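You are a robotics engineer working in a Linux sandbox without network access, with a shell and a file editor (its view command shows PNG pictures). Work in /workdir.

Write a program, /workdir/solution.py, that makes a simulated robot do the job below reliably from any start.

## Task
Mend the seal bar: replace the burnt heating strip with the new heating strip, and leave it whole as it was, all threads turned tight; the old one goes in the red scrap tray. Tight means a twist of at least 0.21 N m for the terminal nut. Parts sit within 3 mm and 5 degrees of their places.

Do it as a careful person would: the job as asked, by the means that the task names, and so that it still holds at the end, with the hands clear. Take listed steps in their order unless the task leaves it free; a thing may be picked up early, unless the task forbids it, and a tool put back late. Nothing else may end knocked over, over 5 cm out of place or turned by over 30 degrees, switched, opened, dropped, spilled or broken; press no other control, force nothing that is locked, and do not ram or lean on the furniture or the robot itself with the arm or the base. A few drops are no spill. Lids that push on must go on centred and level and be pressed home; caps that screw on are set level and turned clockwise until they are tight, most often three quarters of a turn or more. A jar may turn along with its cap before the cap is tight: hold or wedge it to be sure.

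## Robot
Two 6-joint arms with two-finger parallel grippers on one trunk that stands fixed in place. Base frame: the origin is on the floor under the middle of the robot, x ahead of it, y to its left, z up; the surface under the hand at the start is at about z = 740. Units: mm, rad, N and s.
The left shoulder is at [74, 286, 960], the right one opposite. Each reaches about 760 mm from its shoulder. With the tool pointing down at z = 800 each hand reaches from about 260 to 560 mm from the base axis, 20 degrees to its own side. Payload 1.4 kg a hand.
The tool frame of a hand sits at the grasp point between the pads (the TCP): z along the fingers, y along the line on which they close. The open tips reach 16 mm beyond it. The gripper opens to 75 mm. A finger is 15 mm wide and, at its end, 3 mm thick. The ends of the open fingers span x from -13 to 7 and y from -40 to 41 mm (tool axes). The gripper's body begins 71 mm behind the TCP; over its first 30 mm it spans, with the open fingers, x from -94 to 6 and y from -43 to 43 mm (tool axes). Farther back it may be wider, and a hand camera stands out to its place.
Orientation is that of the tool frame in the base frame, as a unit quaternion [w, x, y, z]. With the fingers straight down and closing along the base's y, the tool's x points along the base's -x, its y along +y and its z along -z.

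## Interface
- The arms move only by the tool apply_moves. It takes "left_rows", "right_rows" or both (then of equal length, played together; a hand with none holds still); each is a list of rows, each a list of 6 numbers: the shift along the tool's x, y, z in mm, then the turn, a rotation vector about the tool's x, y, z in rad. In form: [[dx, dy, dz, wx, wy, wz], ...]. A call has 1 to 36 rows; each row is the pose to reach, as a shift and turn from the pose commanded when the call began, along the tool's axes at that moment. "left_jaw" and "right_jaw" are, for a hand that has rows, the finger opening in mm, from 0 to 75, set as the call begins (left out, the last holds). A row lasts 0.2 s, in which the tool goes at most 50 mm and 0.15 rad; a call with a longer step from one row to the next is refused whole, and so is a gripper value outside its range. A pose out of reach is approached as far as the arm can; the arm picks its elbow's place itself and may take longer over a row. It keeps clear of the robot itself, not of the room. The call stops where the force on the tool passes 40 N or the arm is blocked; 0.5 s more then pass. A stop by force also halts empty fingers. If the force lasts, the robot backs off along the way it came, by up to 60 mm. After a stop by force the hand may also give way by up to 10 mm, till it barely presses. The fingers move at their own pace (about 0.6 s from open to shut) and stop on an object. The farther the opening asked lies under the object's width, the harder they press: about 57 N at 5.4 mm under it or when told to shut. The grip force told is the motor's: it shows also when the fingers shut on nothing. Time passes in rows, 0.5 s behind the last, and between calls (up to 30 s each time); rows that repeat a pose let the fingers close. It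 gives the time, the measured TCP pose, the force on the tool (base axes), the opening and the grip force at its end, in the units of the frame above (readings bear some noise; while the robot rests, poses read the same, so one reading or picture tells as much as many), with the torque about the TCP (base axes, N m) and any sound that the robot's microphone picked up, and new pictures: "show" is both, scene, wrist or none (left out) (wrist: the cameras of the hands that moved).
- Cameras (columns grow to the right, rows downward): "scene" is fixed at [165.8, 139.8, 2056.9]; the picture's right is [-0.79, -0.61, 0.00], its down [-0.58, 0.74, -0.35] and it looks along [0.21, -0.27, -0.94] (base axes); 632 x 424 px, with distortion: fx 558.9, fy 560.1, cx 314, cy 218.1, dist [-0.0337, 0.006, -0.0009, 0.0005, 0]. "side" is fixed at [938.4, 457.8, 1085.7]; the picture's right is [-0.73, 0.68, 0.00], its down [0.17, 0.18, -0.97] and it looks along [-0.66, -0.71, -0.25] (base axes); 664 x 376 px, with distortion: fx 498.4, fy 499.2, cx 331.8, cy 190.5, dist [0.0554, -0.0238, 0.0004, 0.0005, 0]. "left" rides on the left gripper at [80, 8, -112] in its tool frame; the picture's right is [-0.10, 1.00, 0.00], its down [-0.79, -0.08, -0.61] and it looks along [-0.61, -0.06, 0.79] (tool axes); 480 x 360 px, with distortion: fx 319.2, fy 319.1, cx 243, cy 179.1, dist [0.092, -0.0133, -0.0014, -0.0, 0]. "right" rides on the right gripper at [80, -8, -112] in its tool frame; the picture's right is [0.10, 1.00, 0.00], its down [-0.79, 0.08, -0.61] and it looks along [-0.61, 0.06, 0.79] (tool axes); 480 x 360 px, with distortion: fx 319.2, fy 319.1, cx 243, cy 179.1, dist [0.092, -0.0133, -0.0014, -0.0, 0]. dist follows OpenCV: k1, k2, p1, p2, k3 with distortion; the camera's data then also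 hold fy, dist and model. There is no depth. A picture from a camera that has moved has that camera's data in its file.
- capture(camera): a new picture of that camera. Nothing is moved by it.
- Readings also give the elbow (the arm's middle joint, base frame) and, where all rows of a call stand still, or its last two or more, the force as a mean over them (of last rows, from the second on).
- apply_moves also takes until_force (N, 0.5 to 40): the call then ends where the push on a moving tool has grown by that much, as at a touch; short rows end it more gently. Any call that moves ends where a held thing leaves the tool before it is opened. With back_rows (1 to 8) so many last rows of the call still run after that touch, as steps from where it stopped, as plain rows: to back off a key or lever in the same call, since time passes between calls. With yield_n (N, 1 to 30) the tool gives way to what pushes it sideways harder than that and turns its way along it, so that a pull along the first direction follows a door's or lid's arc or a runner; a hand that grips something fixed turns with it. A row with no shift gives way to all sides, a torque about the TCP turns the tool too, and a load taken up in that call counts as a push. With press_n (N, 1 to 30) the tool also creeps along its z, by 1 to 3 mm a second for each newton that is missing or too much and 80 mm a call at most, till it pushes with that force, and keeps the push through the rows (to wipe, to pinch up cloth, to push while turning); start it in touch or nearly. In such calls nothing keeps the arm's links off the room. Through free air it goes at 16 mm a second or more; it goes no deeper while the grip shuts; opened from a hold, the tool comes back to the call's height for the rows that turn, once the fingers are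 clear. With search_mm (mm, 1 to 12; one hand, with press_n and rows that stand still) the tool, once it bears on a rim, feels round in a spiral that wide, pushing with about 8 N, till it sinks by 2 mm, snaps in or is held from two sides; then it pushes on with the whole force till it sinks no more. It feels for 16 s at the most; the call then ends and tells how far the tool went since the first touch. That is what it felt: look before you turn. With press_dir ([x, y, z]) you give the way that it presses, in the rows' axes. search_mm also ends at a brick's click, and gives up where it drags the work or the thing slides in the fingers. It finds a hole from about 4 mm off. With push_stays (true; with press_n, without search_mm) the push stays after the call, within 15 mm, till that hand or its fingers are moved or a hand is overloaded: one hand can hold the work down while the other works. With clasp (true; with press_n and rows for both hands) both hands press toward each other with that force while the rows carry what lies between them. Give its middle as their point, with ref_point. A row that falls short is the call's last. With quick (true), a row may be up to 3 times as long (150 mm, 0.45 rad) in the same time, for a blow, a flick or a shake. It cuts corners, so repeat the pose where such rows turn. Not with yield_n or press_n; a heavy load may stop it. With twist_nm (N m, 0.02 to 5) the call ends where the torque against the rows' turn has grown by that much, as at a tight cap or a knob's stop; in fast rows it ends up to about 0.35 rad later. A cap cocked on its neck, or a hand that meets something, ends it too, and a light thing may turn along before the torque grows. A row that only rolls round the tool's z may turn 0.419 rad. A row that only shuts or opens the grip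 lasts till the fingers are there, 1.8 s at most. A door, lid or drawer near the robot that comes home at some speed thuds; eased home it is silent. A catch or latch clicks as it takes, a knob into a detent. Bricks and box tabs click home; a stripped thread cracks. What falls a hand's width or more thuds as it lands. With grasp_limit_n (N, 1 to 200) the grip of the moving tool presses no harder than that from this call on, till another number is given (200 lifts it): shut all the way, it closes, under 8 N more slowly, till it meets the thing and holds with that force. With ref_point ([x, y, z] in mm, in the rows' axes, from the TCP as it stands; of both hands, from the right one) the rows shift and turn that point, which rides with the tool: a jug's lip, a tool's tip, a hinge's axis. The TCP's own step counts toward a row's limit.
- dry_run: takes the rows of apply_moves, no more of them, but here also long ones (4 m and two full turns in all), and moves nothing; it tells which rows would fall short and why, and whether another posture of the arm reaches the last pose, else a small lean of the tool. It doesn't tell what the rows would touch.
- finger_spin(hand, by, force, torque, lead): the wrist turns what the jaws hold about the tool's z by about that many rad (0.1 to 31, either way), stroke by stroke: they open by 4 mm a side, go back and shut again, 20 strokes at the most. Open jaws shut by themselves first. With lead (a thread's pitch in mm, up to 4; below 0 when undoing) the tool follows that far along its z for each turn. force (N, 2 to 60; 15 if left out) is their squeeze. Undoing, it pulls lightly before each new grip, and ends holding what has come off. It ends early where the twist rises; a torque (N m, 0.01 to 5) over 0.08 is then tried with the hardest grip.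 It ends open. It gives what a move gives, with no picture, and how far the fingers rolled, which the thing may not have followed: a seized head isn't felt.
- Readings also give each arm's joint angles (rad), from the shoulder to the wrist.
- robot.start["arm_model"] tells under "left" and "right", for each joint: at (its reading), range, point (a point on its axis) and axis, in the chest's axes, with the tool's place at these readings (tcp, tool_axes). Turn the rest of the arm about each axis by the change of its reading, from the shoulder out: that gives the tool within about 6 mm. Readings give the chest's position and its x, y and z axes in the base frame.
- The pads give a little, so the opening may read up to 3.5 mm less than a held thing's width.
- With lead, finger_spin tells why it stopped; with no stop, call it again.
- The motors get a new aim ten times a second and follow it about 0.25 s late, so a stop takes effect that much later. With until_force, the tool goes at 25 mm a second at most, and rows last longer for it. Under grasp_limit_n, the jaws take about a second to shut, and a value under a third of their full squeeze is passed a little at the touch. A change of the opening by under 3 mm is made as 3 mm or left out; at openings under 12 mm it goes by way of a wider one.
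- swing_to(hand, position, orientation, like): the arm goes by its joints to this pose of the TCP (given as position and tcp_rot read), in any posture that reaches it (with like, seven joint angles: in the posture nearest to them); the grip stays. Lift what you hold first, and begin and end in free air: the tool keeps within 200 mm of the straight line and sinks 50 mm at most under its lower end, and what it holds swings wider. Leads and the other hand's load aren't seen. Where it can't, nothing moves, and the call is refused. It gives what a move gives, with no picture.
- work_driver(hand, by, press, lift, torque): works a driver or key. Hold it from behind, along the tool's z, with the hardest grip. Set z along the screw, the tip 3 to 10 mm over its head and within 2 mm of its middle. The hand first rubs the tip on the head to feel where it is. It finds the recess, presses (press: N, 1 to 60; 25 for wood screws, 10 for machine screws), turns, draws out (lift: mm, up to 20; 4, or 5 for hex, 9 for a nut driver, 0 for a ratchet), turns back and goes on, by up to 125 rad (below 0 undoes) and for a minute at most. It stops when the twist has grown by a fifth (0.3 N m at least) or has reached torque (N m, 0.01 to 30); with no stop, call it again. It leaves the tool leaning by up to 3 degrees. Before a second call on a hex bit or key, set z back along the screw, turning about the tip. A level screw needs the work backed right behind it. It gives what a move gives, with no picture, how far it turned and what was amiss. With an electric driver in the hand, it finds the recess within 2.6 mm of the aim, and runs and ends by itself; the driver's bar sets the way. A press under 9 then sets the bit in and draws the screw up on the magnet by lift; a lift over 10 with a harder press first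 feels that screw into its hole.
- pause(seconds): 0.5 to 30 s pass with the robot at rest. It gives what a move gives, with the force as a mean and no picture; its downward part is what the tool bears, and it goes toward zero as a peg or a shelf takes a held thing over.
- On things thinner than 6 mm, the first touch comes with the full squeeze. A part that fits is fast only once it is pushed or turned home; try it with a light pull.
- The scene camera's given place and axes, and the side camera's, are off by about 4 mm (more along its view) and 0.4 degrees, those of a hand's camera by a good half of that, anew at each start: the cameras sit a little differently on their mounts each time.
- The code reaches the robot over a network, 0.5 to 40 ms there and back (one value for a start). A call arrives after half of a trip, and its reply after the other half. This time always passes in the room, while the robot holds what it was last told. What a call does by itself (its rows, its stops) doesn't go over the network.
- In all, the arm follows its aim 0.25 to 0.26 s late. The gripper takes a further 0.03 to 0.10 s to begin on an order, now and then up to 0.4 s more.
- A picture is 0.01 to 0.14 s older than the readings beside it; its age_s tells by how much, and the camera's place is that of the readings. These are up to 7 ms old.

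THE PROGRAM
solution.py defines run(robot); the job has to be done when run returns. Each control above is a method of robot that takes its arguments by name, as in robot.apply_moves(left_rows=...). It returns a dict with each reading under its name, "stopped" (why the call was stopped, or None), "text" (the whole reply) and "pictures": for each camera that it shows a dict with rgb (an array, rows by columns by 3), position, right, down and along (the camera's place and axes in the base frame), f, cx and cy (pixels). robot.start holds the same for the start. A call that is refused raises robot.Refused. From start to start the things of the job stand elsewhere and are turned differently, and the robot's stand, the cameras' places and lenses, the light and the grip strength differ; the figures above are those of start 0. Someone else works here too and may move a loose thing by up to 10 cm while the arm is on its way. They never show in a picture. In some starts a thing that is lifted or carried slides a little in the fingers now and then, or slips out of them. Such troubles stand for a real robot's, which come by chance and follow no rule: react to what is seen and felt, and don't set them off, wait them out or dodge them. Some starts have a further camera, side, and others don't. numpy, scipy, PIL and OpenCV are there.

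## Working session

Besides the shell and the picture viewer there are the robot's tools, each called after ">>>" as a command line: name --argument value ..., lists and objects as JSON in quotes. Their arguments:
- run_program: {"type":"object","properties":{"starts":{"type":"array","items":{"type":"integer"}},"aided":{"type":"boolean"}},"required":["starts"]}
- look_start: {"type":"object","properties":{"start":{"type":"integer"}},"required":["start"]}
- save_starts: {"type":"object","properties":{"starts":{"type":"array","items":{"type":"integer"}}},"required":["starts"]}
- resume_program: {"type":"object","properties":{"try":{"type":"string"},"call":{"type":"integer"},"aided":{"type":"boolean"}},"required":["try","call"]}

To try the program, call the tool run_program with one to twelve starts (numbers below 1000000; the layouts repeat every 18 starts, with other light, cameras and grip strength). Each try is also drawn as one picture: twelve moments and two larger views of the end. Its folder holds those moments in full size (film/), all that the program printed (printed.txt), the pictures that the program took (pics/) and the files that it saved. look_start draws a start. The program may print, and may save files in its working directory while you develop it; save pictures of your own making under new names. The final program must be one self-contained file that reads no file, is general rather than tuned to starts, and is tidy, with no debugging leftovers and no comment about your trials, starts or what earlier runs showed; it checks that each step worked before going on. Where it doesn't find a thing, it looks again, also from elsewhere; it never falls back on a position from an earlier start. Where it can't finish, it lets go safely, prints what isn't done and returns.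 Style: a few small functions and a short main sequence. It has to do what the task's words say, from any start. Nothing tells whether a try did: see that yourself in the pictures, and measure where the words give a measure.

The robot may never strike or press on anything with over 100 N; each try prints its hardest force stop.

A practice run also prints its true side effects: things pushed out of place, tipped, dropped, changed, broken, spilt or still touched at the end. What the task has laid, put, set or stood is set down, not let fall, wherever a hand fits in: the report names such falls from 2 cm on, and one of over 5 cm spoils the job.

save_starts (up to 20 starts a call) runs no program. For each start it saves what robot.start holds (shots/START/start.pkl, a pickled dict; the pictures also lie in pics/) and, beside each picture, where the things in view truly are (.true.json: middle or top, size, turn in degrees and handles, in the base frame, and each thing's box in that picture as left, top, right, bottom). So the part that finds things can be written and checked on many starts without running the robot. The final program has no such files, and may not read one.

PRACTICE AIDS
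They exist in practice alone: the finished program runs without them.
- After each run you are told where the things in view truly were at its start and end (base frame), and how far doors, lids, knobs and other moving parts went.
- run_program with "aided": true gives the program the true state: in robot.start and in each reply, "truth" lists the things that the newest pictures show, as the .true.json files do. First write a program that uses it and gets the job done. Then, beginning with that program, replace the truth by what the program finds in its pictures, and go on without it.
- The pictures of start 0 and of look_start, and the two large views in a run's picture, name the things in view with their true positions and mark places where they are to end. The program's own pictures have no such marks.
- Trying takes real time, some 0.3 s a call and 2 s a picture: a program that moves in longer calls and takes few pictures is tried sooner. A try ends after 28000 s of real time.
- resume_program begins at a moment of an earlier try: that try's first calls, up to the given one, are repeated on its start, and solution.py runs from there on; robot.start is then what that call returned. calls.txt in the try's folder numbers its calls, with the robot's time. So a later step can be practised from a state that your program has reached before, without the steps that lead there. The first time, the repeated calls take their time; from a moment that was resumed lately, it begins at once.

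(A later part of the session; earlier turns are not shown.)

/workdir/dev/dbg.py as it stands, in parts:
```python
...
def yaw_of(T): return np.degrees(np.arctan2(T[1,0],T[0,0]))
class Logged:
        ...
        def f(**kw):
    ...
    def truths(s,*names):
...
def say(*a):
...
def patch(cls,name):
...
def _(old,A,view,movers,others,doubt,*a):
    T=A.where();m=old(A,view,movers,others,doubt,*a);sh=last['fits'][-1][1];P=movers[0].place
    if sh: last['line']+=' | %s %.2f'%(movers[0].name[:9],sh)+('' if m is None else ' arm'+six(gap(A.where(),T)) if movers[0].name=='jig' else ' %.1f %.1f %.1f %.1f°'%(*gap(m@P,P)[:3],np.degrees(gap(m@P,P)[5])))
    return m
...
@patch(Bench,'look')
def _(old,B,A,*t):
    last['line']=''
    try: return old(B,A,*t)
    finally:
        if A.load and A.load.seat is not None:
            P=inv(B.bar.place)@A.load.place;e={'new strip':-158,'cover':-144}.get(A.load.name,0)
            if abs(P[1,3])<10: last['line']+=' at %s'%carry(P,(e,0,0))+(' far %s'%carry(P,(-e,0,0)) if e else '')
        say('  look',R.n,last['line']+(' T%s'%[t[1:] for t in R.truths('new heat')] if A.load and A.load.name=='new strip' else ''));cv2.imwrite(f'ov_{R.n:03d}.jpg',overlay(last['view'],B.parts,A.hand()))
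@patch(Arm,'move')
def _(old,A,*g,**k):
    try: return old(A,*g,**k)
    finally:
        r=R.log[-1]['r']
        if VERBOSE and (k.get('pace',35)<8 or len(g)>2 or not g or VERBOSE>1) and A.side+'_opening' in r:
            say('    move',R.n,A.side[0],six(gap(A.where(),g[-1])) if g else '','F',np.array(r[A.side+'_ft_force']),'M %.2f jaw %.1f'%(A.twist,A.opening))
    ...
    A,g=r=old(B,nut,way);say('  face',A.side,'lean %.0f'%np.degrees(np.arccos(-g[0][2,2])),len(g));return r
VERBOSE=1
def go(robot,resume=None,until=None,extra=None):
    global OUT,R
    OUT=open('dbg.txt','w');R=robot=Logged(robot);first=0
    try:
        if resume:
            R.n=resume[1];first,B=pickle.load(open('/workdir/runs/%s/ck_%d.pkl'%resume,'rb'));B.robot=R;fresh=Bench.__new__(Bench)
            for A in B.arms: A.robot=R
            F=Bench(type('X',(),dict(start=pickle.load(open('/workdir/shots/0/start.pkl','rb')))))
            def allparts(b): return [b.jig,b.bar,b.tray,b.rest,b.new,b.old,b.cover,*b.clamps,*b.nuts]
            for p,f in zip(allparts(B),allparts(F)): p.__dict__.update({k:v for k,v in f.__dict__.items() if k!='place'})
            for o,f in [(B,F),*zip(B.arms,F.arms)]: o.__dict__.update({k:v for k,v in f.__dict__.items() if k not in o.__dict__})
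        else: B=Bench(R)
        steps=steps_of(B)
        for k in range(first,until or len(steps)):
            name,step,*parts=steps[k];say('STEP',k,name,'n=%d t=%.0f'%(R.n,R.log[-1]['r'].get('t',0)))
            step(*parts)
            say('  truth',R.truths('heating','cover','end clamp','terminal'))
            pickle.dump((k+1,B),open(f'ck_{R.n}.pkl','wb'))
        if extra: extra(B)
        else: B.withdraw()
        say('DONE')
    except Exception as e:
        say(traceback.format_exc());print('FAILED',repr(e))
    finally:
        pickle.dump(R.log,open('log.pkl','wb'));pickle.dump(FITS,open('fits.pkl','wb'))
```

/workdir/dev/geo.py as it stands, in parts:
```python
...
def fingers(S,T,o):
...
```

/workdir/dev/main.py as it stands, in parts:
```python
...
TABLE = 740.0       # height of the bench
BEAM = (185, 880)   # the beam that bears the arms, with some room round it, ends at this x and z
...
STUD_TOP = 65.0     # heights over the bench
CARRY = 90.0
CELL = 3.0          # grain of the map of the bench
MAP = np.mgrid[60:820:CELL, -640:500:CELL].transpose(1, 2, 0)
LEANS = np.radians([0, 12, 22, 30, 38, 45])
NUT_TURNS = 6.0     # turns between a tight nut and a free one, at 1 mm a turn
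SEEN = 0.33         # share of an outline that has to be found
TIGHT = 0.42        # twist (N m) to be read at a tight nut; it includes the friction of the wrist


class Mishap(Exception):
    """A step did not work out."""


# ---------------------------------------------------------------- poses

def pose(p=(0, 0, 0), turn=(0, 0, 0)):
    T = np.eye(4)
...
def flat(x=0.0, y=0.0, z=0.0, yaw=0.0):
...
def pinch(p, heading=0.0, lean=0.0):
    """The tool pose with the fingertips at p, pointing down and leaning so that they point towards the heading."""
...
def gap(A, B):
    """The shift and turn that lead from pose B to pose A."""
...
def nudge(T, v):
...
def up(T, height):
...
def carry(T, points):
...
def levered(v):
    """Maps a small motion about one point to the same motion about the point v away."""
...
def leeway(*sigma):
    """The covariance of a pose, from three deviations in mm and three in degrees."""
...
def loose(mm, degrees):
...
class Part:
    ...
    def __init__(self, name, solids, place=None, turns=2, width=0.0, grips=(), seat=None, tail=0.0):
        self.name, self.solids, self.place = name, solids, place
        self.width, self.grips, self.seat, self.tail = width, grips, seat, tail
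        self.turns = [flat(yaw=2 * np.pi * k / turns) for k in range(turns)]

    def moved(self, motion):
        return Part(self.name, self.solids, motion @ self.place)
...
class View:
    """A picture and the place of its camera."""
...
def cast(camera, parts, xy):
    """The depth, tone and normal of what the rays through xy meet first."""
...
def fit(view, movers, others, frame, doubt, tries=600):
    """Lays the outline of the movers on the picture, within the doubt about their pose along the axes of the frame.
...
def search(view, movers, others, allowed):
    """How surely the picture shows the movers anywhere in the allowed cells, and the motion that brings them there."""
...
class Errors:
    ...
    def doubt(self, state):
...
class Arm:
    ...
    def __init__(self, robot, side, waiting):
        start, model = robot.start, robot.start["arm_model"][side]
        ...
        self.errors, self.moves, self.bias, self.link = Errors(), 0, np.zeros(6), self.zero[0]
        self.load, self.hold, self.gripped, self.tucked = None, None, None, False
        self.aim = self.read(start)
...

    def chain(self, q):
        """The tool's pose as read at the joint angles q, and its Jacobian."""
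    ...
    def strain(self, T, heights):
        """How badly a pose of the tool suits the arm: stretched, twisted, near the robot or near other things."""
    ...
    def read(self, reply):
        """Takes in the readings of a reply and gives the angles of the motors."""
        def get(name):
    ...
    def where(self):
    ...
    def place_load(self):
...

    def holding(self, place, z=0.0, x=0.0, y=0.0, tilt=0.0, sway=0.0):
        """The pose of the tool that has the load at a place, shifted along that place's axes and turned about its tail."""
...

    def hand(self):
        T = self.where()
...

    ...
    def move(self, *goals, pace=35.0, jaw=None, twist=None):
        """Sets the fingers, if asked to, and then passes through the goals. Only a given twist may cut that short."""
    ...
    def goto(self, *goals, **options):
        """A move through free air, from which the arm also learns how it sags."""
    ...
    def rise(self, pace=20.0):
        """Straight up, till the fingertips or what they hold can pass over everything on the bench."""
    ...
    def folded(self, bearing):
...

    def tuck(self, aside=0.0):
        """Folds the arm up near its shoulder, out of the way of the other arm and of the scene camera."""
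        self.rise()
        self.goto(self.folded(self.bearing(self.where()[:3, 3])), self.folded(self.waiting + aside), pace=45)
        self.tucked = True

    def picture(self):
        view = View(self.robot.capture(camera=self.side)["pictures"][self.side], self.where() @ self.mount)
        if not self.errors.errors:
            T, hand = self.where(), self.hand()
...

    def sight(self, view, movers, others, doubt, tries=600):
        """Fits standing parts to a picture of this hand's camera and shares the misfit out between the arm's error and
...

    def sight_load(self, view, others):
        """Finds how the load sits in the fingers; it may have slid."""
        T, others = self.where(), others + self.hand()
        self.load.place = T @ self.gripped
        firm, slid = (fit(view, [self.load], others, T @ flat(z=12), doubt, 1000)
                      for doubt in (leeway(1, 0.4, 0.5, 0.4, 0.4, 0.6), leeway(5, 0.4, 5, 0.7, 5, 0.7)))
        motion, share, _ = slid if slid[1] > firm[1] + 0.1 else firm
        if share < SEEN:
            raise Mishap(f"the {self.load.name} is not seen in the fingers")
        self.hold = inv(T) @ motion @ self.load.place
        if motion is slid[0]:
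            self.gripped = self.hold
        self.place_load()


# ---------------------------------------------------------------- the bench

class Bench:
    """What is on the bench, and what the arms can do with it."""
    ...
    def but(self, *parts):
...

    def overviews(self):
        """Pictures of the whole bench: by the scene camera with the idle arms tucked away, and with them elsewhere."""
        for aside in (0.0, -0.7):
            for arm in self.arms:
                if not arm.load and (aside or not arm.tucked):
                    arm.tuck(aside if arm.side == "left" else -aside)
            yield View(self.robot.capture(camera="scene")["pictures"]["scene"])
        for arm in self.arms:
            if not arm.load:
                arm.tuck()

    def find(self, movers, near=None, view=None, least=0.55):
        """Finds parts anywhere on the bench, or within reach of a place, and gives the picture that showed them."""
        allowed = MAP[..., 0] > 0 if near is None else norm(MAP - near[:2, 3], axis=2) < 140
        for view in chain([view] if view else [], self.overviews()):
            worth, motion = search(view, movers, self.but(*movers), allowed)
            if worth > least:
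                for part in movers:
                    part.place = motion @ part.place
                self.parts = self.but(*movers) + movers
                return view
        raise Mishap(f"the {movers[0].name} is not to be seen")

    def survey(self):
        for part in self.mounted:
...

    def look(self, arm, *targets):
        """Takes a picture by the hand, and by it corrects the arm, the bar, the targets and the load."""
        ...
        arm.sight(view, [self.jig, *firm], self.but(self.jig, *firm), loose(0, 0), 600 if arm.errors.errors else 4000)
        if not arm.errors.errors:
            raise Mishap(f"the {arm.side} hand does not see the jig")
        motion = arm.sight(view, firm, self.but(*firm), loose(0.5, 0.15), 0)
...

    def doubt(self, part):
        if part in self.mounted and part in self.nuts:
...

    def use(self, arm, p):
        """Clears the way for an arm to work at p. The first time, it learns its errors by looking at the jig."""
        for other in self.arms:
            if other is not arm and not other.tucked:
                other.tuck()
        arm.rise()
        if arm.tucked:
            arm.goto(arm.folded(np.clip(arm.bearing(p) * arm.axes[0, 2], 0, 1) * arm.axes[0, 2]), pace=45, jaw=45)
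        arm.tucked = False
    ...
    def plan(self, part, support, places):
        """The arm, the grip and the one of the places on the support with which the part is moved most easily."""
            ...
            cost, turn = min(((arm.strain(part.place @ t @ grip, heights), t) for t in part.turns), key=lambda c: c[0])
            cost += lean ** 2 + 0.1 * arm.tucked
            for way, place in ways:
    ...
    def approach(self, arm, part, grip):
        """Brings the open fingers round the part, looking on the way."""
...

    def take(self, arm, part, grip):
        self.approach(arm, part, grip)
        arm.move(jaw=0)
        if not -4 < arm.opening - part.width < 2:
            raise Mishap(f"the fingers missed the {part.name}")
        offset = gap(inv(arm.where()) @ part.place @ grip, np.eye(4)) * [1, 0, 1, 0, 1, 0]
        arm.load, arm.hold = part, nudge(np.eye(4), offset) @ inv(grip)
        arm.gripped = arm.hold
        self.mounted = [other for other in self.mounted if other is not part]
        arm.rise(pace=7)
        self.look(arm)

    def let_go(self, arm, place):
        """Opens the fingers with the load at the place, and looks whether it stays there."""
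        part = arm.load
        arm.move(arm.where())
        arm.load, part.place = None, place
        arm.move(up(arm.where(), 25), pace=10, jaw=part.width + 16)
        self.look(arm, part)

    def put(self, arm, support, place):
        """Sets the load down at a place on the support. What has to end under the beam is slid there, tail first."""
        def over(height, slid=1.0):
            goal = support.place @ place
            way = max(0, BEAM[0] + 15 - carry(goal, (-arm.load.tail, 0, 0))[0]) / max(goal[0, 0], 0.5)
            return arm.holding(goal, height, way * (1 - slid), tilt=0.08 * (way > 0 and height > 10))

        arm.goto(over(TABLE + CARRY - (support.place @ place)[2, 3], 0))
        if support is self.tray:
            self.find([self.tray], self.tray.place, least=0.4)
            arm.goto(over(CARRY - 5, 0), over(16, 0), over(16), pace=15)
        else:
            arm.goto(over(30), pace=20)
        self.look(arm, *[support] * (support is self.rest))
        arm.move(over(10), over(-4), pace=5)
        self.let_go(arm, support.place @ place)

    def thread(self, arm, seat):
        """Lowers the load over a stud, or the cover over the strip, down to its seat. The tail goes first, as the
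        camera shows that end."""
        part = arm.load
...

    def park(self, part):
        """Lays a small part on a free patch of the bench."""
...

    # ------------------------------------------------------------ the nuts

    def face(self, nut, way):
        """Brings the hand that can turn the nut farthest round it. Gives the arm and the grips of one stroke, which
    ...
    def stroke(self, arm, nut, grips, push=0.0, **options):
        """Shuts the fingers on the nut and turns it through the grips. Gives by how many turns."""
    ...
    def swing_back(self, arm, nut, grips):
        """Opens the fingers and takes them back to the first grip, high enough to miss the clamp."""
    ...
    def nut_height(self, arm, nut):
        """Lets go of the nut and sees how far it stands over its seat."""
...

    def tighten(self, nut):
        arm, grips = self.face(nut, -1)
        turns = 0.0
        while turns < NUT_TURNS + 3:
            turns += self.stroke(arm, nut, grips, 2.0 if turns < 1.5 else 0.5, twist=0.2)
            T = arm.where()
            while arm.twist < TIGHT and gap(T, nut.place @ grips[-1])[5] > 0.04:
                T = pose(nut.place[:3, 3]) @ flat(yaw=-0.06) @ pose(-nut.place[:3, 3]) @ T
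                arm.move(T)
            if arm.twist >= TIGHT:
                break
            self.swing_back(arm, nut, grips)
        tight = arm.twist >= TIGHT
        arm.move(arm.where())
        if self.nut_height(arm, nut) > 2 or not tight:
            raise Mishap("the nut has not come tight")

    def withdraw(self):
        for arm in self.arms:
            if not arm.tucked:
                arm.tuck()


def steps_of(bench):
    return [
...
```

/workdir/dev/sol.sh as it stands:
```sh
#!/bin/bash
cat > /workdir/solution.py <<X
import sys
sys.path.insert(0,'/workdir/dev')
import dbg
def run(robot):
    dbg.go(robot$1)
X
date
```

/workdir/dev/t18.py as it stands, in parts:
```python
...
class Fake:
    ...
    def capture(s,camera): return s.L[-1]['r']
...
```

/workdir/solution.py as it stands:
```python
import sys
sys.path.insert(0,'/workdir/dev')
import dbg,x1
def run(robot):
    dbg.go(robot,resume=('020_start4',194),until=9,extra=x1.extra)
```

```bash
cd /workdir/dev && cp main.py main_v1.py && python - <<'X'
import re
s=open('main.py').read()
def sub(old,new,count=1):
    global s
    assert s.count(old)>=1,old
    s=s.replace(old,new,count)
def between(a,b,new):
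    global s
    i=s.index(a);j=s.index(b,i)
    s=s[:i]+new+s[j:]

sub('''TIGHT = 0.42        # twist (N m) to be read at a tight nut; it includes the friction of the wrist
''','''TIGHT = 0.33        # twist (N m) to be read at a tight nut; it includes the friction of the wrist
TAPS = [0.85 * k ** 0.5 * np.array([np.cos(2.4 * k), np.sin(2.4 * k)]) for k in range(28)]    # where to feel for a stud
''')
sub('''    """A step did not work out."""
''','''    """A step did not work out; `lost` is a part that is no longer where it was thought to be."""

    def __init__(self, text, lost=None):
        super().__init__(text)
        self.lost = lost
''')
sub('''        self.turns = [flat(yaw=2 * np.pi * k / turns) for k in range(turns)]
''','''        self.turns = [flat(yaw=2 * np.pi * k / turns) for k in range(turns)]
        self.source = self.refuge = None    # where it was last taken from; where it can be set down
''')
between('''    def holding(self, place''','''    def hand(self)''','''    def holds(self):
        return self.load is not None and -4 < self.opening - self.load.width < 4

    def holding(self, place, z=0.0, spot=(0, 0), rise=0.0, sway=0.0):
        """The pose of the tool that has the load z over a place and at a spot along that place's axes. The far end of a
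        long load is higher by `rise` and to the side by `sway`."""
        tail = self.load.tail
        turn = np.array([0, -rise, sway]) / (2 * tail or np.inf)
        return place @ pose((spot[0] - tail, spot[1], z), turn) @ flat(tail) @ inv(self.hold)

''')
between('''    def sight_load(self''','''# ---------------------------------------------------------------- the bench''','''    def sight_load(self, view, others):
        """Finds how the load sits in the fingers; it may have slid. The pitch of a long load does not show."""
        T, others = self.where(), others + self.hand()
        if not self.holds():
            raise Mishap(f"the {self.load.name} has left the fingers")
        self.load.place = T @ self.gripped
        doubts = leeway(1, 0.4, 0.5, 0.4, 0.4, 0.4), leeway(3, 0.4, 5, 0.5, 0.5 if self.load.tail else 5, 0.5)
        firm, slid = (fit(view, [self.load], others, T @ flat(z=12), doubt, 1000) for doubt in doubts)
        motion, share, _ = slid if slid[1] > firm[1] + 0.15 else firm
        if share > SEEN:
            self.hold = inv(T) @ motion @ self.load.place
            self.gripped = self.hold if motion is slid[0] else self.gripped
        self.place_load()


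''')
between('''    def overviews(self)''','''    def survey(self)''','''    def overviews(self):
        """Pictures of the whole bench by the scene camera: with the idle arms tucked away, and with them elsewhere."""
        for aside in (0.0, 0.7, 0.0):
            for arm in self.arms:
                if not arm.load and arm.aside != aside:
                    arm.tuck(aside)
            yield View(self.robot.capture(camera="scene")["pictures"]["scene"])

    def find(self, movers, near=None, view=None, least=0.55):
        """Finds parts anywhere on the bench, or within reach of a place, and gives the picture that showed them."""
        allowed = MAP[..., 0] > 0 if near is None else norm(MAP - near[:2, 3], axis=2) < 150
        for twin in self.but(*movers):
            allowed &= (twin.name != movers[0].name) | (norm(MAP - twin.place[:2, 3], axis=2) > 20)
        for view in chain([view] if view else [], self.overviews()):
            worth, motion = search(view, movers, self.but(*movers), allowed)
            if worth > least:
                for part in movers:
                    part.place = motion @ part.place
                self.parts = self.but(*movers) + movers
                return view
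        raise Mishap(f"the {movers[0].name} is not to be seen", movers[0])

''')
between('''    def look(self, arm, *targets)''','''    def doubt(self, part)''','''    def look(self, arm, target=None, doubt=None):
        """Takes a picture by the hand, and by it corrects the arm, the bar, the target and the load."""
        view = arm.picture()
        firm = [self.bar] + [nut for nut in self.nuts if nut in self.mounted and nut is not target]
        arm.sight(view, [self.jig, *firm], self.but(self.jig, *firm), loose(0, 0), 600 if arm.errors.errors else 4000)
        if not arm.errors.errors:
            raise Mishap(f"the {arm.side} hand does not see the jig")
        motion = arm.sight(view, firm, self.but(*firm), loose(0.5, 0.15), 0)
        for part in self.mounted if motion is not None else []:
            part.place = motion @ part.place
        if target:
            motion = arm.sight(view, [target], self.but(target), self.doubt(target) if doubt is None else doubt)
            if motion is None:
                raise Mishap(f"the {target.name} is not seen at its place", target)
            target.place = motion @ target.place
        if arm.load:
            arm.sight_load(view, self.but(arm.load))

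    def peer(self, arm, part, p, doubt):
        """Looks at the point p of a part from some way off."""
        heights = self.heights()
        views = [pinch(p, arm.bearing(p) + h, lean) @ flat(30, 0, -100) for h in (-0.6, 0, 0.6) for lean in LEANS[:4]]
        arm.rise()
        arm.goto(min(views, key=lambda T: arm.strain(T, heights)), jaw=45)
        self.look(arm, part, doubt)

''')
between('''    def use(self, arm, p)''','''        if not arm.errors.errors:
            ends''','''    def use(self, arm, p):
        """Clears the way for an arm to work at p. The first time, it learns its errors by looking at the jig."""
        self.withdraw(arm)
        arm.rise()
        if arm.aside is not None:
            arm.goto(arm.folded(np.clip(arm.bearing(p) * arm.axes[0, 2], 0, 1) * arm.axes[0, 2]), pace=45, jaw=45)
        arm.aside = None
''')
sub("0.1 * arm.tucked","0.1 * (arm.aside is not None)")
sub("self.load, self.hold, self.gripped, self.tucked = None, None, None, False","self.load = self.hold = self.gripped = self.aside = None")
between('''    def tuck(self, aside''','''    def picture(self)''','''    def tuck(self, aside=0.0):
        """Folds the arm up near its shoulder, out of the way of the other arm and of the scene camera."""
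        self.rise()
        bearing = self.waiting - aside * np.sign(self.points[0, 1])
        self.goto(self.folded(self.bearing(self.where()[:3, 3])), self.folded(bearing), pace=45)
        self.aside = aside

''')
between('''    def take(self, arm, part, grip)''','''    def park(self, part)''','''    def take(self, arm, part, grip):
        self.approach(arm, part, grip)
        arm.move(jaw=0)
        if not -4 < arm.opening - part.width < 2:
            raise Mishap(f"the fingers missed the {part.name}")
        offset = gap(inv(arm.where()) @ part.place @ grip, np.eye(4)) * [1, 0, 1, 0, 1, 0]
        arm.hold = arm.gripped = nudge(np.eye(4), offset) @ inv(grip)
        arm.load, part.source = part, part.place
        self.mounted = [other for other in self.mounted if other is not part]
        arm.rise(pace=7)
        self.look(arm)

    def let_go(self, arm, place):
        """Opens the fingers with the load at the place, and looks whether it stays there."""
        part = arm.load
        arm.move(arm.where())
        arm.load, part.place = None, place
        arm.move(up(arm.where(), 25), pace=10, jaw=part.width + 16)
        self.look(arm, part)

    def put(self, arm, support, place):
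        """Sets the load down at a place on the support. What has to end under the beam is slid there, tail first."""
        def over(height, slid=1.0):
            goal = support.place @ place
            way = max(0, BEAM[0] + 15 - carry(goal, (-arm.load.tail, 0, 0))[0]) / max(goal[0, 0], 0.5)
            return arm.holding(goal, height, (way * (1 - slid), 0), 25 * (way > 0 and height > 10))

        arm.goto(over(TABLE + CARRY - (support.place @ place)[2, 3], 0))
        if support is self.tray:
            self.find([self.tray], self.tray.place, least=0.4)
            arm.goto(over(CARRY - 5, 0), over(16, 0), over(16), pace=15)
        else:
            arm.goto(over(30), pace=20)
        self.look(arm, self.rest if support is self.rest else None)
        arm.move(over(10), over(-4), pace=5)
        self.let_go(arm, support.place @ place)

    def height(self, part, seat):
        """How high a part, or the tail of a long one, is over a seat on the bar."""
        return carry(inv(self.bar.place @ seat) @ part.place, (-part.tail, 0, 0))[2]

    def engage(self, arm, seat, rim):
        """Taps round about till the load sinks below the rim, and gives that spot. A long load goes tail first, as the
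        camera shows that end."""
        def at(height, spot=(0, 0)):
            return arm.holding(self.bar.place @ seat, rim + height, spot, 8 - min(height, 0))

        arm.goto(at(TABLE + CARRY + 5 - rim - (self.bar.place @ seat)[2, 3]))
        self.look(arm)
        arm.goto(at(8 + 8 * (arm.load is self.cover)), pace=12)
        self.look(arm)
        ahead = -0.8 * (inv(self.bar.place @ seat) @ arm.where())[:2, 0]    # a load looks a little farther off than it is
        for last, spot in zip([TAPS[0], *TAPS] + ahead, TAPS + ahead):
            arm.move(at(4, last), at(4, spot), at(-6.5, spot), pace=4)
            if self.height(arm.load, seat) < rim - 3.7:
                return spot
        raise Mishap(f"the {arm.load.name} does not go on")

    def thread(self, arm, seat):
        """Lowers the load over a stud, or the cover over the strip, down to its seat. The far end of a long part
        sways as it sinks, till it catches; a clamp is held away from the cover's end."""
        part = arm.load
        rim, floor = (40 if part is self.cover else STUD_TOP) - seat[2, 3], NUT_TURNS * (part in self.nuts)
        spot = self.engage(arm, seat, rim) - (2 * (part in self.clamps), 0)
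        if part.tail:
            way = [(2 + (rim - 8) * 0.7 ** k, (rim + 8) * (1 - k / 32), k) for k in range(32)]
            arm.move(*[arm.holding(self.bar.place @ seat, tail, spot + (np.sin(1.3 * k), 0), far - tail,
                                   5 * np.sin(0.8 * k) * np.sin(0.1 * k) ** 0.5) for tail, far, k in way])
        arm.move(arm.holding(self.bar.place @ seat, floor - (1.5 if part.tail else 4), spot), pace=5)
        if self.height(part, seat) > floor + 3.5:
            raise Mishap(f"the {part.name} does not go down")
        self.mounted.append(part)
        self.let_go(arm, self.centre(arm, seat) if part is self.cover else up(self.bar.place @ seat, floor))
        if part.tail:
            lever = levered(part.place[:3, 0] * part.tail)
            self.peer(arm, part, carry(part.place, (part.tail - 10, 0, 0)), lever @ leeway(0.5, 0.5, 0.1, 2.5, 2.5, 1) @ lever.T)
            if abs(self.height(part, seat @ flat(yaw=np.pi) @ flat(yaw=np.pi)) + 2 * part.tail * part.place[2, 0]) > 6:
                raise Mishap(f"the far end of the {part.name} is not down")

    def centre(self, arm, seat):
        """Slides the cover along the bar till it leaves room for both clamps, and gives its place."""
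        arm.load, self.cover.place = None, self.bar.place @ seat
        try:
            for _ in range(4):
                self.look(arm, self.cover)
                miss = -(inv(self.bar.place @ seat) @ self.cover.place)[0, 3] * self.cover.place[:3, 0]
                if norm(miss) < 0.8:
                    break
                before = arm.where()
                arm.move(pose(miss) @ before)
                self.cover.place = pose(gap(arm.where(), before)[:3] * (1, 1, 0)) @ self.cover.place
            return self.cover.place
        finally:
            arm.load = self.cover

    def transfer(self, part, support, places):
        """Moves a part to one of the places on the support."""
        arm, grip, turn, place = self.plan(part, support, places)
        part.place = part.place @ turn
        if support is not self.bar:
            part.refuge = support, place
        elif part not in self.mounted:
            part.refuge = self.jig, inv(self.jig.place) @ part.place
        self.take(arm, part, grip)
        if support is self.bar:
            self.thread(arm, place)
        else:
            self.put(arm, support, place)

''')
between('''    def tighten(self, nut)''','''def steps_of''','''    def tighten(self, nut):
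        arm, grips = self.face(nut, -1)
        turns = 0.0
        while turns < NUT_TURNS + 3:
            turns += self.stroke(arm, nut, grips, 2.0 if turns < 1.5 else 0.5, twist=0.2)
            T = arm.where()
            while arm.twist < TIGHT + 0.08 and gap(T, nut.place @ grips[-1])[5] > 0.04:
                T = pose(nut.place[:3, 3]) @ flat(yaw=-0.06) @ pose(-nut.place[:3, 3]) @ T
                arm.move(T)
            if arm.twist >= TIGHT:
                break
            self.swing_back(arm, nut, grips)
        tight = arm.twist >= TIGHT
        arm.move(arm.where())
        if self.nut_height(arm, nut) > 2 or not tight:
            raise Mishap("the nut has not come tight")

    def withdraw(self, but=None):
        for arm in self.arms:
            if arm is not but and arm.aside != 0:
                arm.tuck()


''')
sub('''            if abs(self.height(part, seat @ flat(yaw=np.pi) @ flat(yaw=np.pi)) + 2 * part.tail * part.place[2, 0]) > 6:''','''            if abs(2 * part.tail * part.place[2, 0]) > 6:''')
sub('''                raise Mishap(f"the far end of the {part.name} is not down")
''','''                raise Mishap(f"the far end of the {part.name} is not down")
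            part.place = pose(part.source[:3, 3] * 0) @ self.level(part.place)
''') if False else None
open('main.py','w').write(s)
X
sed -n '/def thread/,/def transfer/p' main.py
```

```text
    def thread(self, arm, seat):
        """Lowers the load over a stud, or the cover over the strip, down to its seat. The far end of a long part
        sways as it sinks, till it catches; a clamp is held away from the cover's end."""
        part = arm.load
        rim, floor = (40 if part is self.cover else STUD_TOP) - seat[2, 3], NUT_TURNS * (part in self.nuts)
        spot = self.engage(arm, seat, rim) - (2 * (part in self.clamps), 0)
        if part.tail:
            way = [(2 + (rim - 8) * 0.7 ** k, (rim + 8) * (1 - k / 32), k) for k in range(32)]
            arm.move(*[arm.holding(self.bar.place @ seat, tail, spot + (np.sin(1.3 * k), 0), far - tail,
                                   5 * np.sin(0.8 * k) * np.sin(0.1 * k) ** 0.5) for tail, far, k in way])
        arm.move(arm.holding(self.bar.place @ seat, floor - (1.5 if part.tail else 4), spot), pace=5)
        if self.height(part, seat) > floor + 3.5:
            raise Mishap(f"the {part.name} does not go down")
        self.mounted.append(part)
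        self.let_go(arm, self.centre(arm, seat) if part is self.cover else up(self.bar.place @ seat, floor))
        if part.tail:
            lever = levered(part.place[:3, 0] * part.tail)
            self.peer(arm, part, carry(part.place, (part.tail - 10, 0, 0)), lever @ leeway(0.5, 0.5, 0.1, 2.5, 2.5, 1) @ lever.T)
            if abs(2 * part.tail * part.place[2, 0]) > 6:
                raise Mishap(f"the far end of the {part.name} is not down")

    def centre(self, arm, seat):
        """Slides the cover along the bar till it leaves room for both clamps, and gives its place."""
        arm.load, self.cover.place = None, self.bar.place @ seat
        try:
            for _ in range(4):
                self.look(arm, self.cover)
                miss = -(inv(self.bar.place @ seat) @ self.cover.place)[0, 3] * self.cover.place[:3, 0]
                if norm(miss) < 0.8:
                    break
                before = arm.where()
                arm.move(pose(miss) @ before)
                self.cover.place = pose(gap(arm.where(), before)[:3] * (1, 1, 0)) @ self.cover.place
            return self.cover.place
        finally:
            arm.load = self.cover

    def transfer(self, part, support, places):
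```

```bash
cd /workdir/dev && cat > ed.py <<'X'
"tiny editing helpers for main.py"
s=open('/workdir/dev/main.py').read()
def sub(old,new,count=1):
    global s
    assert s.count(old)>=1,old
    s=s.replace(old,new,count)
def between(a,b,new):
    global s
    i=s.index(a);j=s.index(b,i) if b else len(s)
    s=s[:i]+new+s[j:]
def save(): open('/workdir/dev/main.py','w').write(s)
X
python - <<'X'
from ed import *
between('''    """A step did not work out; `lost`''','''

# ---------------------------------------------------------------- poses''','''    """A step did not work out."""
''')
sub('''        self.source = self.refuge = None    # where it was last taken from; where it can be set down
''','''        self.lay, self.refuge, self.lost = None, None, False    # where it last lay and where it can be set down
''')
sub('''raise Mishap(f"the {movers[0].name} is not to be seen", movers[0])''','''raise Mishap(f"the {movers[0].name} is not to be seen")''')
sub('''            if motion is None:
                raise Mishap(f"the {target.name} is not seen at its place", target)
            target.place = motion @ target.place
''','''            target.lost = motion is None
            if target.lost:
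                raise Mishap(f"the {target.name} is not seen at its place")
            target.place = motion @ target.place
''')
sub("arm.load, part.source = part, part.place","arm.load, part.lay = part, part.place")
between('''    def let_go(self''','''    def put(self''','''    def let_go(self, arm, part):
        """Opens the fingers and looks whether the part stays at its place."""
        arm.move(arm.where())
        arm.move(up(arm.where(), 25), pace=10, jaw=part.width + 16)
        self.look(arm, part)

''')
sub('''        self.let_go(arm, support.place @ place)
''','''        self.let_go(arm, arm.unload(support.place @ place))
''')
sub('''    def holding(self, place''','''    def unload(self, place):
        """Notes that the load now rests at the place, and gives it."""
        part, self.load = self.load, None
        part.place = place
        return part

    def holding(self, place''')
between('''        self.mounted.append(part)
        self.let_go(arm, self.centre''','''    def transfer(self''','''        self.mounted.append(arm.unload(up(self.bar.place @ seat, floor)))
        if part is self.cover:
            self.centre(arm, seat)
        self.let_go(arm, part)
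        if part.tail:
            self.check_far_end(arm, part)

    def centre(self, arm, seat):
        """Slides the cover along the bar till it leaves room for both clamps."""
        for _ in range(4):
            self.look(arm, self.cover)
            miss, before = (inv(self.bar.place @ seat) @ self.cover.place)[0, 3], arm.where()
            if abs(miss) < 0.8:
                break
            arm.move(pose(-miss * self.cover.place[:3, 0]) @ before)
            self.cover.place = flat(*gap(arm.where(), before)[:2]) @ self.cover.place

    def check_far_end(self, arm, part):
        level, R = part.place, part.place[:3, :3]
        lever = levered(R[:, 0] * part.tail) @ block_diag(R, R)
        self.peer(arm, part, carry(level, (part.tail - 10, 0, 0)), lever @ leeway(0.5, 0.5, 0.1, 0, 3, 1) @ lever.T)
        if 2 * part.tail * part.place[2, 0] > 6:
            raise Mishap(f"the far end of the {part.name} is not down")
        part.place = level

''')
between('''    def park(self, part)''','''    # ------------------------------------------------------------ the nuts''','''    def lies_on(self, part, support):
        return (np.abs((inv(support.place) @ part.place)[:2, 3]) < (30 if part.tail else 205, 40)).all()

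    def park(self, part):
        """Lays a small part on a free patch of the bench."""
        if self.lies_on(part, self.jig):
            free = distance_transform_edt(self.heights() == TABLE)[::10, ::10] * CELL > 14
            spots = [flat(*p, TABLE, yaw) for p in MAP[::10, ::10][free] for yaw in np.arange(8) * np.pi / 4]
            self.transfer(part, self.jig, [inv(self.jig.place) @ spot for spot in spots])

    def park_cover(self):
        """Lays the cover on the strip rest, on the side that the new strip leaves free."""
        if self.lies_on(self.cover, self.jig):
            side = -np.sign((inv(self.rest.place) @ self.new.place)[1, 3])
            self.transfer(self.cover, self.rest, [flat(0, 25 * side, 14) @ turn for turn in self.cover.turns])

    def scrap(self):
        if not self.lies_on(self.old, self.tray):
            self.transfer(self.old, self.tray, [flat(z=5) @ turn for turn in self.old.turns])

    def refit(self, part):
        self.transfer(part, self.bar, [part.seat @ turn for turn in part.turns])

''')
between('''    def withdraw(self, but''',None,'''    # ------------------------------------------------------------ mishaps

    def withdraw(self, but=None):
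        for arm in self.arms:
            if arm is not but and arm.aside != 0:
                arm.tuck()

    def free_hands(self):
        """Sets down what a hand still holds, and opens the fingers."""
        for arm in self.arms:
            if arm.holds():
                arm.rise()
                self.put(arm, *arm.load.refuge)
            elif arm.aside is None:
                if arm.load:
                    arm.unload(arm.load.place).lost = True
                arm.move(jaw=45)

    def ground(self, part):
        """The height of the highest thing under a part."""
        points = np.concatenate([carry(part.place, solid.edges[:, 0]) for solid in part.solids])
        over = part.place[:3, 3] + (0, 0, 5000)
        depth = cast(pose(over, (np.pi, 0, 0)), self.but(part), (points - over)[:, :2] * (1, -1) / 5000)[0]
        return max(TABLE, over[2] - np.percentile(depth, 3))

    def relocate(self, part):
        """Finds a part that has dropped or was moved. If it shows nowhere else, it is where it last lay."""
        near, part.place, part.lost = part.place, part.place if part.lay is None else part.lay, False
        last = part.place
        with suppress(Mishap):
            for _ in range(2):
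                self.find([part], near)
                if self.lies_on(part, self.jig) and norm(gap(part.place, last)[:3]) < 10:
                    part.place = last
                    break
                part.place = flat(*part.place[:2, 3], self.ground(part), np.arctan2(*part.place[1::-1, 0]))
        self.mounted = [other for other in self.mounted if other is not part] + [part] * int(self.lies_on(part, self.jig))

    def persist(self, step, *parts):
        """Does a step. After a mishap it frees the hands, finds what was lost and starts the step over."""
        for attempt in range(ATTEMPTS):
            try:
                if attempt:
                    self.free_hands()
                    for part in [part for part in self.parts if part.lost]:
                        self.relocate(part)
                return step(*parts)
            except Mishap as mishap:
                print(mishap)
        raise Mishap(f"giving up after {ATTEMPTS} attempts")


def steps_of(bench):
    return [
        ("find the parts", bench.survey),
        *[step for nut in bench.nuts for step in (("unscrew a nut", bench.unscrew, nut), ("lay it aside", bench.park, nut))],
        *[("take off a clamp", bench.park, clamp) for clamp in bench.clamps],
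        ("take off the cover", bench.park_cover),
        ("scrap the burnt strip", bench.scrap),
        ("fit the new strip", bench.refit, bench.new),
        ("put the cover back", bench.refit, bench.cover),
        *[("put a clamp back", bench.refit, clamp) for clamp in bench.clamps],
        *[step for nut in bench.nuts for step in (("put a nut back", bench.refit, nut), ("tighten it", bench.tighten, nut))],
    ]


def run(robot):
    bench = Bench(robot)
    steps = steps_of(bench)
    try:
        while steps:
            bench.persist(*steps[0][1:])
            steps.pop(0)
    except (Mishap, robot.Refused) as mishap:
        print(f"{mishap}; not done:", ", ".join(step[0] for step in steps))
    for finish in bench.free_hands, bench.withdraw:
        with suppress(Mishap, robot.Refused):
            finish()
''')
sub('''        part, self.load = self.load, None
        part.place = place
''','''        part, self.load = self.load, None
        part.place, part.lay = place, None
''')
sub('''                    arm.unload(arm.load.place).lost = True
''','''                    arm.load.lost, arm.load = True, None
''')
sub('''TAPS = [''','''ATTEMPTS = 6
TAPS = [''')
save()
X
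python - <<'X'
s=open('/workdir/dev/dbg.py').read()
s=s.replace("            step(*parts)\n","            B.persist(step,*parts)\n")
s=s.replace("if k!='place'})","if k!='place' and (k not in ('lay','refuge','lost') or k not in p.__dict__)})")
s=s.replace("            for A in B.arms: A.robot=R\n","            for A in B.arms:\n                A.robot=R\n                if 'tucked' in A.__dict__: A.aside=0 if A.__dict__.pop('tucked') else None\n")
s=s.replace("VERBOSE=1\n","""VERBOSE=1
def _mishap(self,*a):
    Exception.__init__(self,*a);say('  MISHAP',R.n,*a,'<'.join(f.name for f in traceback.extract_stack()[-2:-9:-1] if f.filename.endswith('main.py')))
Mishap.__init__=_mishap
@patch(Bench,'height')
def _(old,B,part,seat):
    P=inv(B.bar.place@seat)@part.place;say('    height',carry(P,(-part.tail,0,0)),carry(P,(part.tail,0,0)) if part.tail else '');return old(B,part,seat)
@patch(Bench,'relocate')
def _(old,B,part):
    old(B,part);say('  relocated',part.name,part.place[:3,3],'%.0f'%yaw_of(part.place))
""")
s=s.replace("' %.1f %.1f %.1f %.1f°'%(*gap(m@P,P)[:3],np.degrees(gap(m@P,P)[5])))","' %.1f %.1f %.1f %.1f°'%(*gap(m@P,P)[:3],np.degrees(gap(m@P,P)[5]))+(' pitch %.1f'%np.degrees((m@P)[2,0]) if abs((m@P)[2,0])>1e-3 else ''))")
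s=s.replace("(' T%s'%[t[1:] for t in R.truths('new heat')] if A.load and A.load.name=='new strip' else '')","''")
s=s.replace("if VERBOSE and (k.get('pace',35)<8","if VERBOSE and k.get('pace')!=4 and (k.get('pace',35)<8")
s=s.replace("def _(old,B,A,*t):\n    last['line']=''","def _(old,B,A,*t):\n    last['line']=''")
open('/workdir/dev/dbg.py','w').write(s)
X
python -c "import dbg" && ./sol.sh ",resume=('020_start4',194)"
```

```text
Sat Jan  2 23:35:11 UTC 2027
```

>>> resume_program --try "020_start4" --call 194 --aided true

```text
start 4: the program ran to its end; ended at 724 s after 191 calls; force stops 0; side effects: sb clamp is still touched; picture: runs/024_start4/film.png
truly, at the start (base frame, mm): new heating strip middle [443.0, -176.0, 756.0], turned -134.0 degrees; non-stick cover middle [368.0, -135.0, 775.0], turned -135.0 degrees; end clamp middle [475.0, -29.0, 787.0], turned -135.0 degrees; end clamp middle [262.0, -242.0, 787.0], turned 45.0 degrees; terminal nut middle [480.0, -23.0, 802.0], turned -135.0 degrees; terminal nut middle [257.0, -247.0, 802.0], turned -135.0 degrees; scrap top [215.0, -108.0, 744.0], turned -142.0 degrees; seal bar middle [368.0, -135.0, 775.0], turned -135.0 degrees; red scrap tray middle [215.0, -108.0, 752.0], turned -142.0 degrees; strip rest middle [461.0, -194.0, 747.0], turned -134.0 degrees; leaflet middle [606.0, -345.0, 873.0], turned -132.0 degrees; figure seven type block middle [104.0, -525.0, 761.0], turned -135.0 degrees; type tray middle [16.0, -473.0, 746.0], turned -135.0 degrees; figure two type block middle [22.0, -514.0, 761.0], turned -135.0 degrees; figure four type block middle [68.0, -561.0, 761.0], turned -135.0 degrees
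truly, at the end (base frame, mm): new heating strip middle [369.0, -136.0, 778.0], turned -135.0 degrees; non-stick cover middle [369.0, -136.0, 775.0], turned -135.0 degrees; end clamp middle [475.0, -29.0, 787.0], turned -135.0 degrees; end clamp middle [261.0, -243.0, 801.0], turned 45.0 degrees; terminal nut middle [438.0, 43.0, 748.0], turned -165.0 degrees; terminal nut middle [287.0, -342.0, 748.0], turned 179.0 degrees; burnt heating strip middle [217.0, -108.0, 746.0], turned -142.0 degrees; scrap top [215.0, -108.0, 744.0], turned -142.0 degrees; red scrap tray middle [215.0, -108.0, 752.0], turned -142.0 degrees; seal bar middle [368.0, -136.0, 775.0], turned -135.0 degrees; strip rest middle [461.0, -194.0, 747.0], turned -134.0 degrees; type tray middle [16.0, -473.0, 746.0], turned -135.0 degrees; leaflet middle [606.0, -345.0, 873.0], turned -132.0 degrees
the end clamp does not go down
the end clamp does not go down
the end clamp does not go down
the end clamp does not go down
the end clamp does not go down
the end clamp does not go down
FAILED Mishap('giving up after 6 attempts')
```

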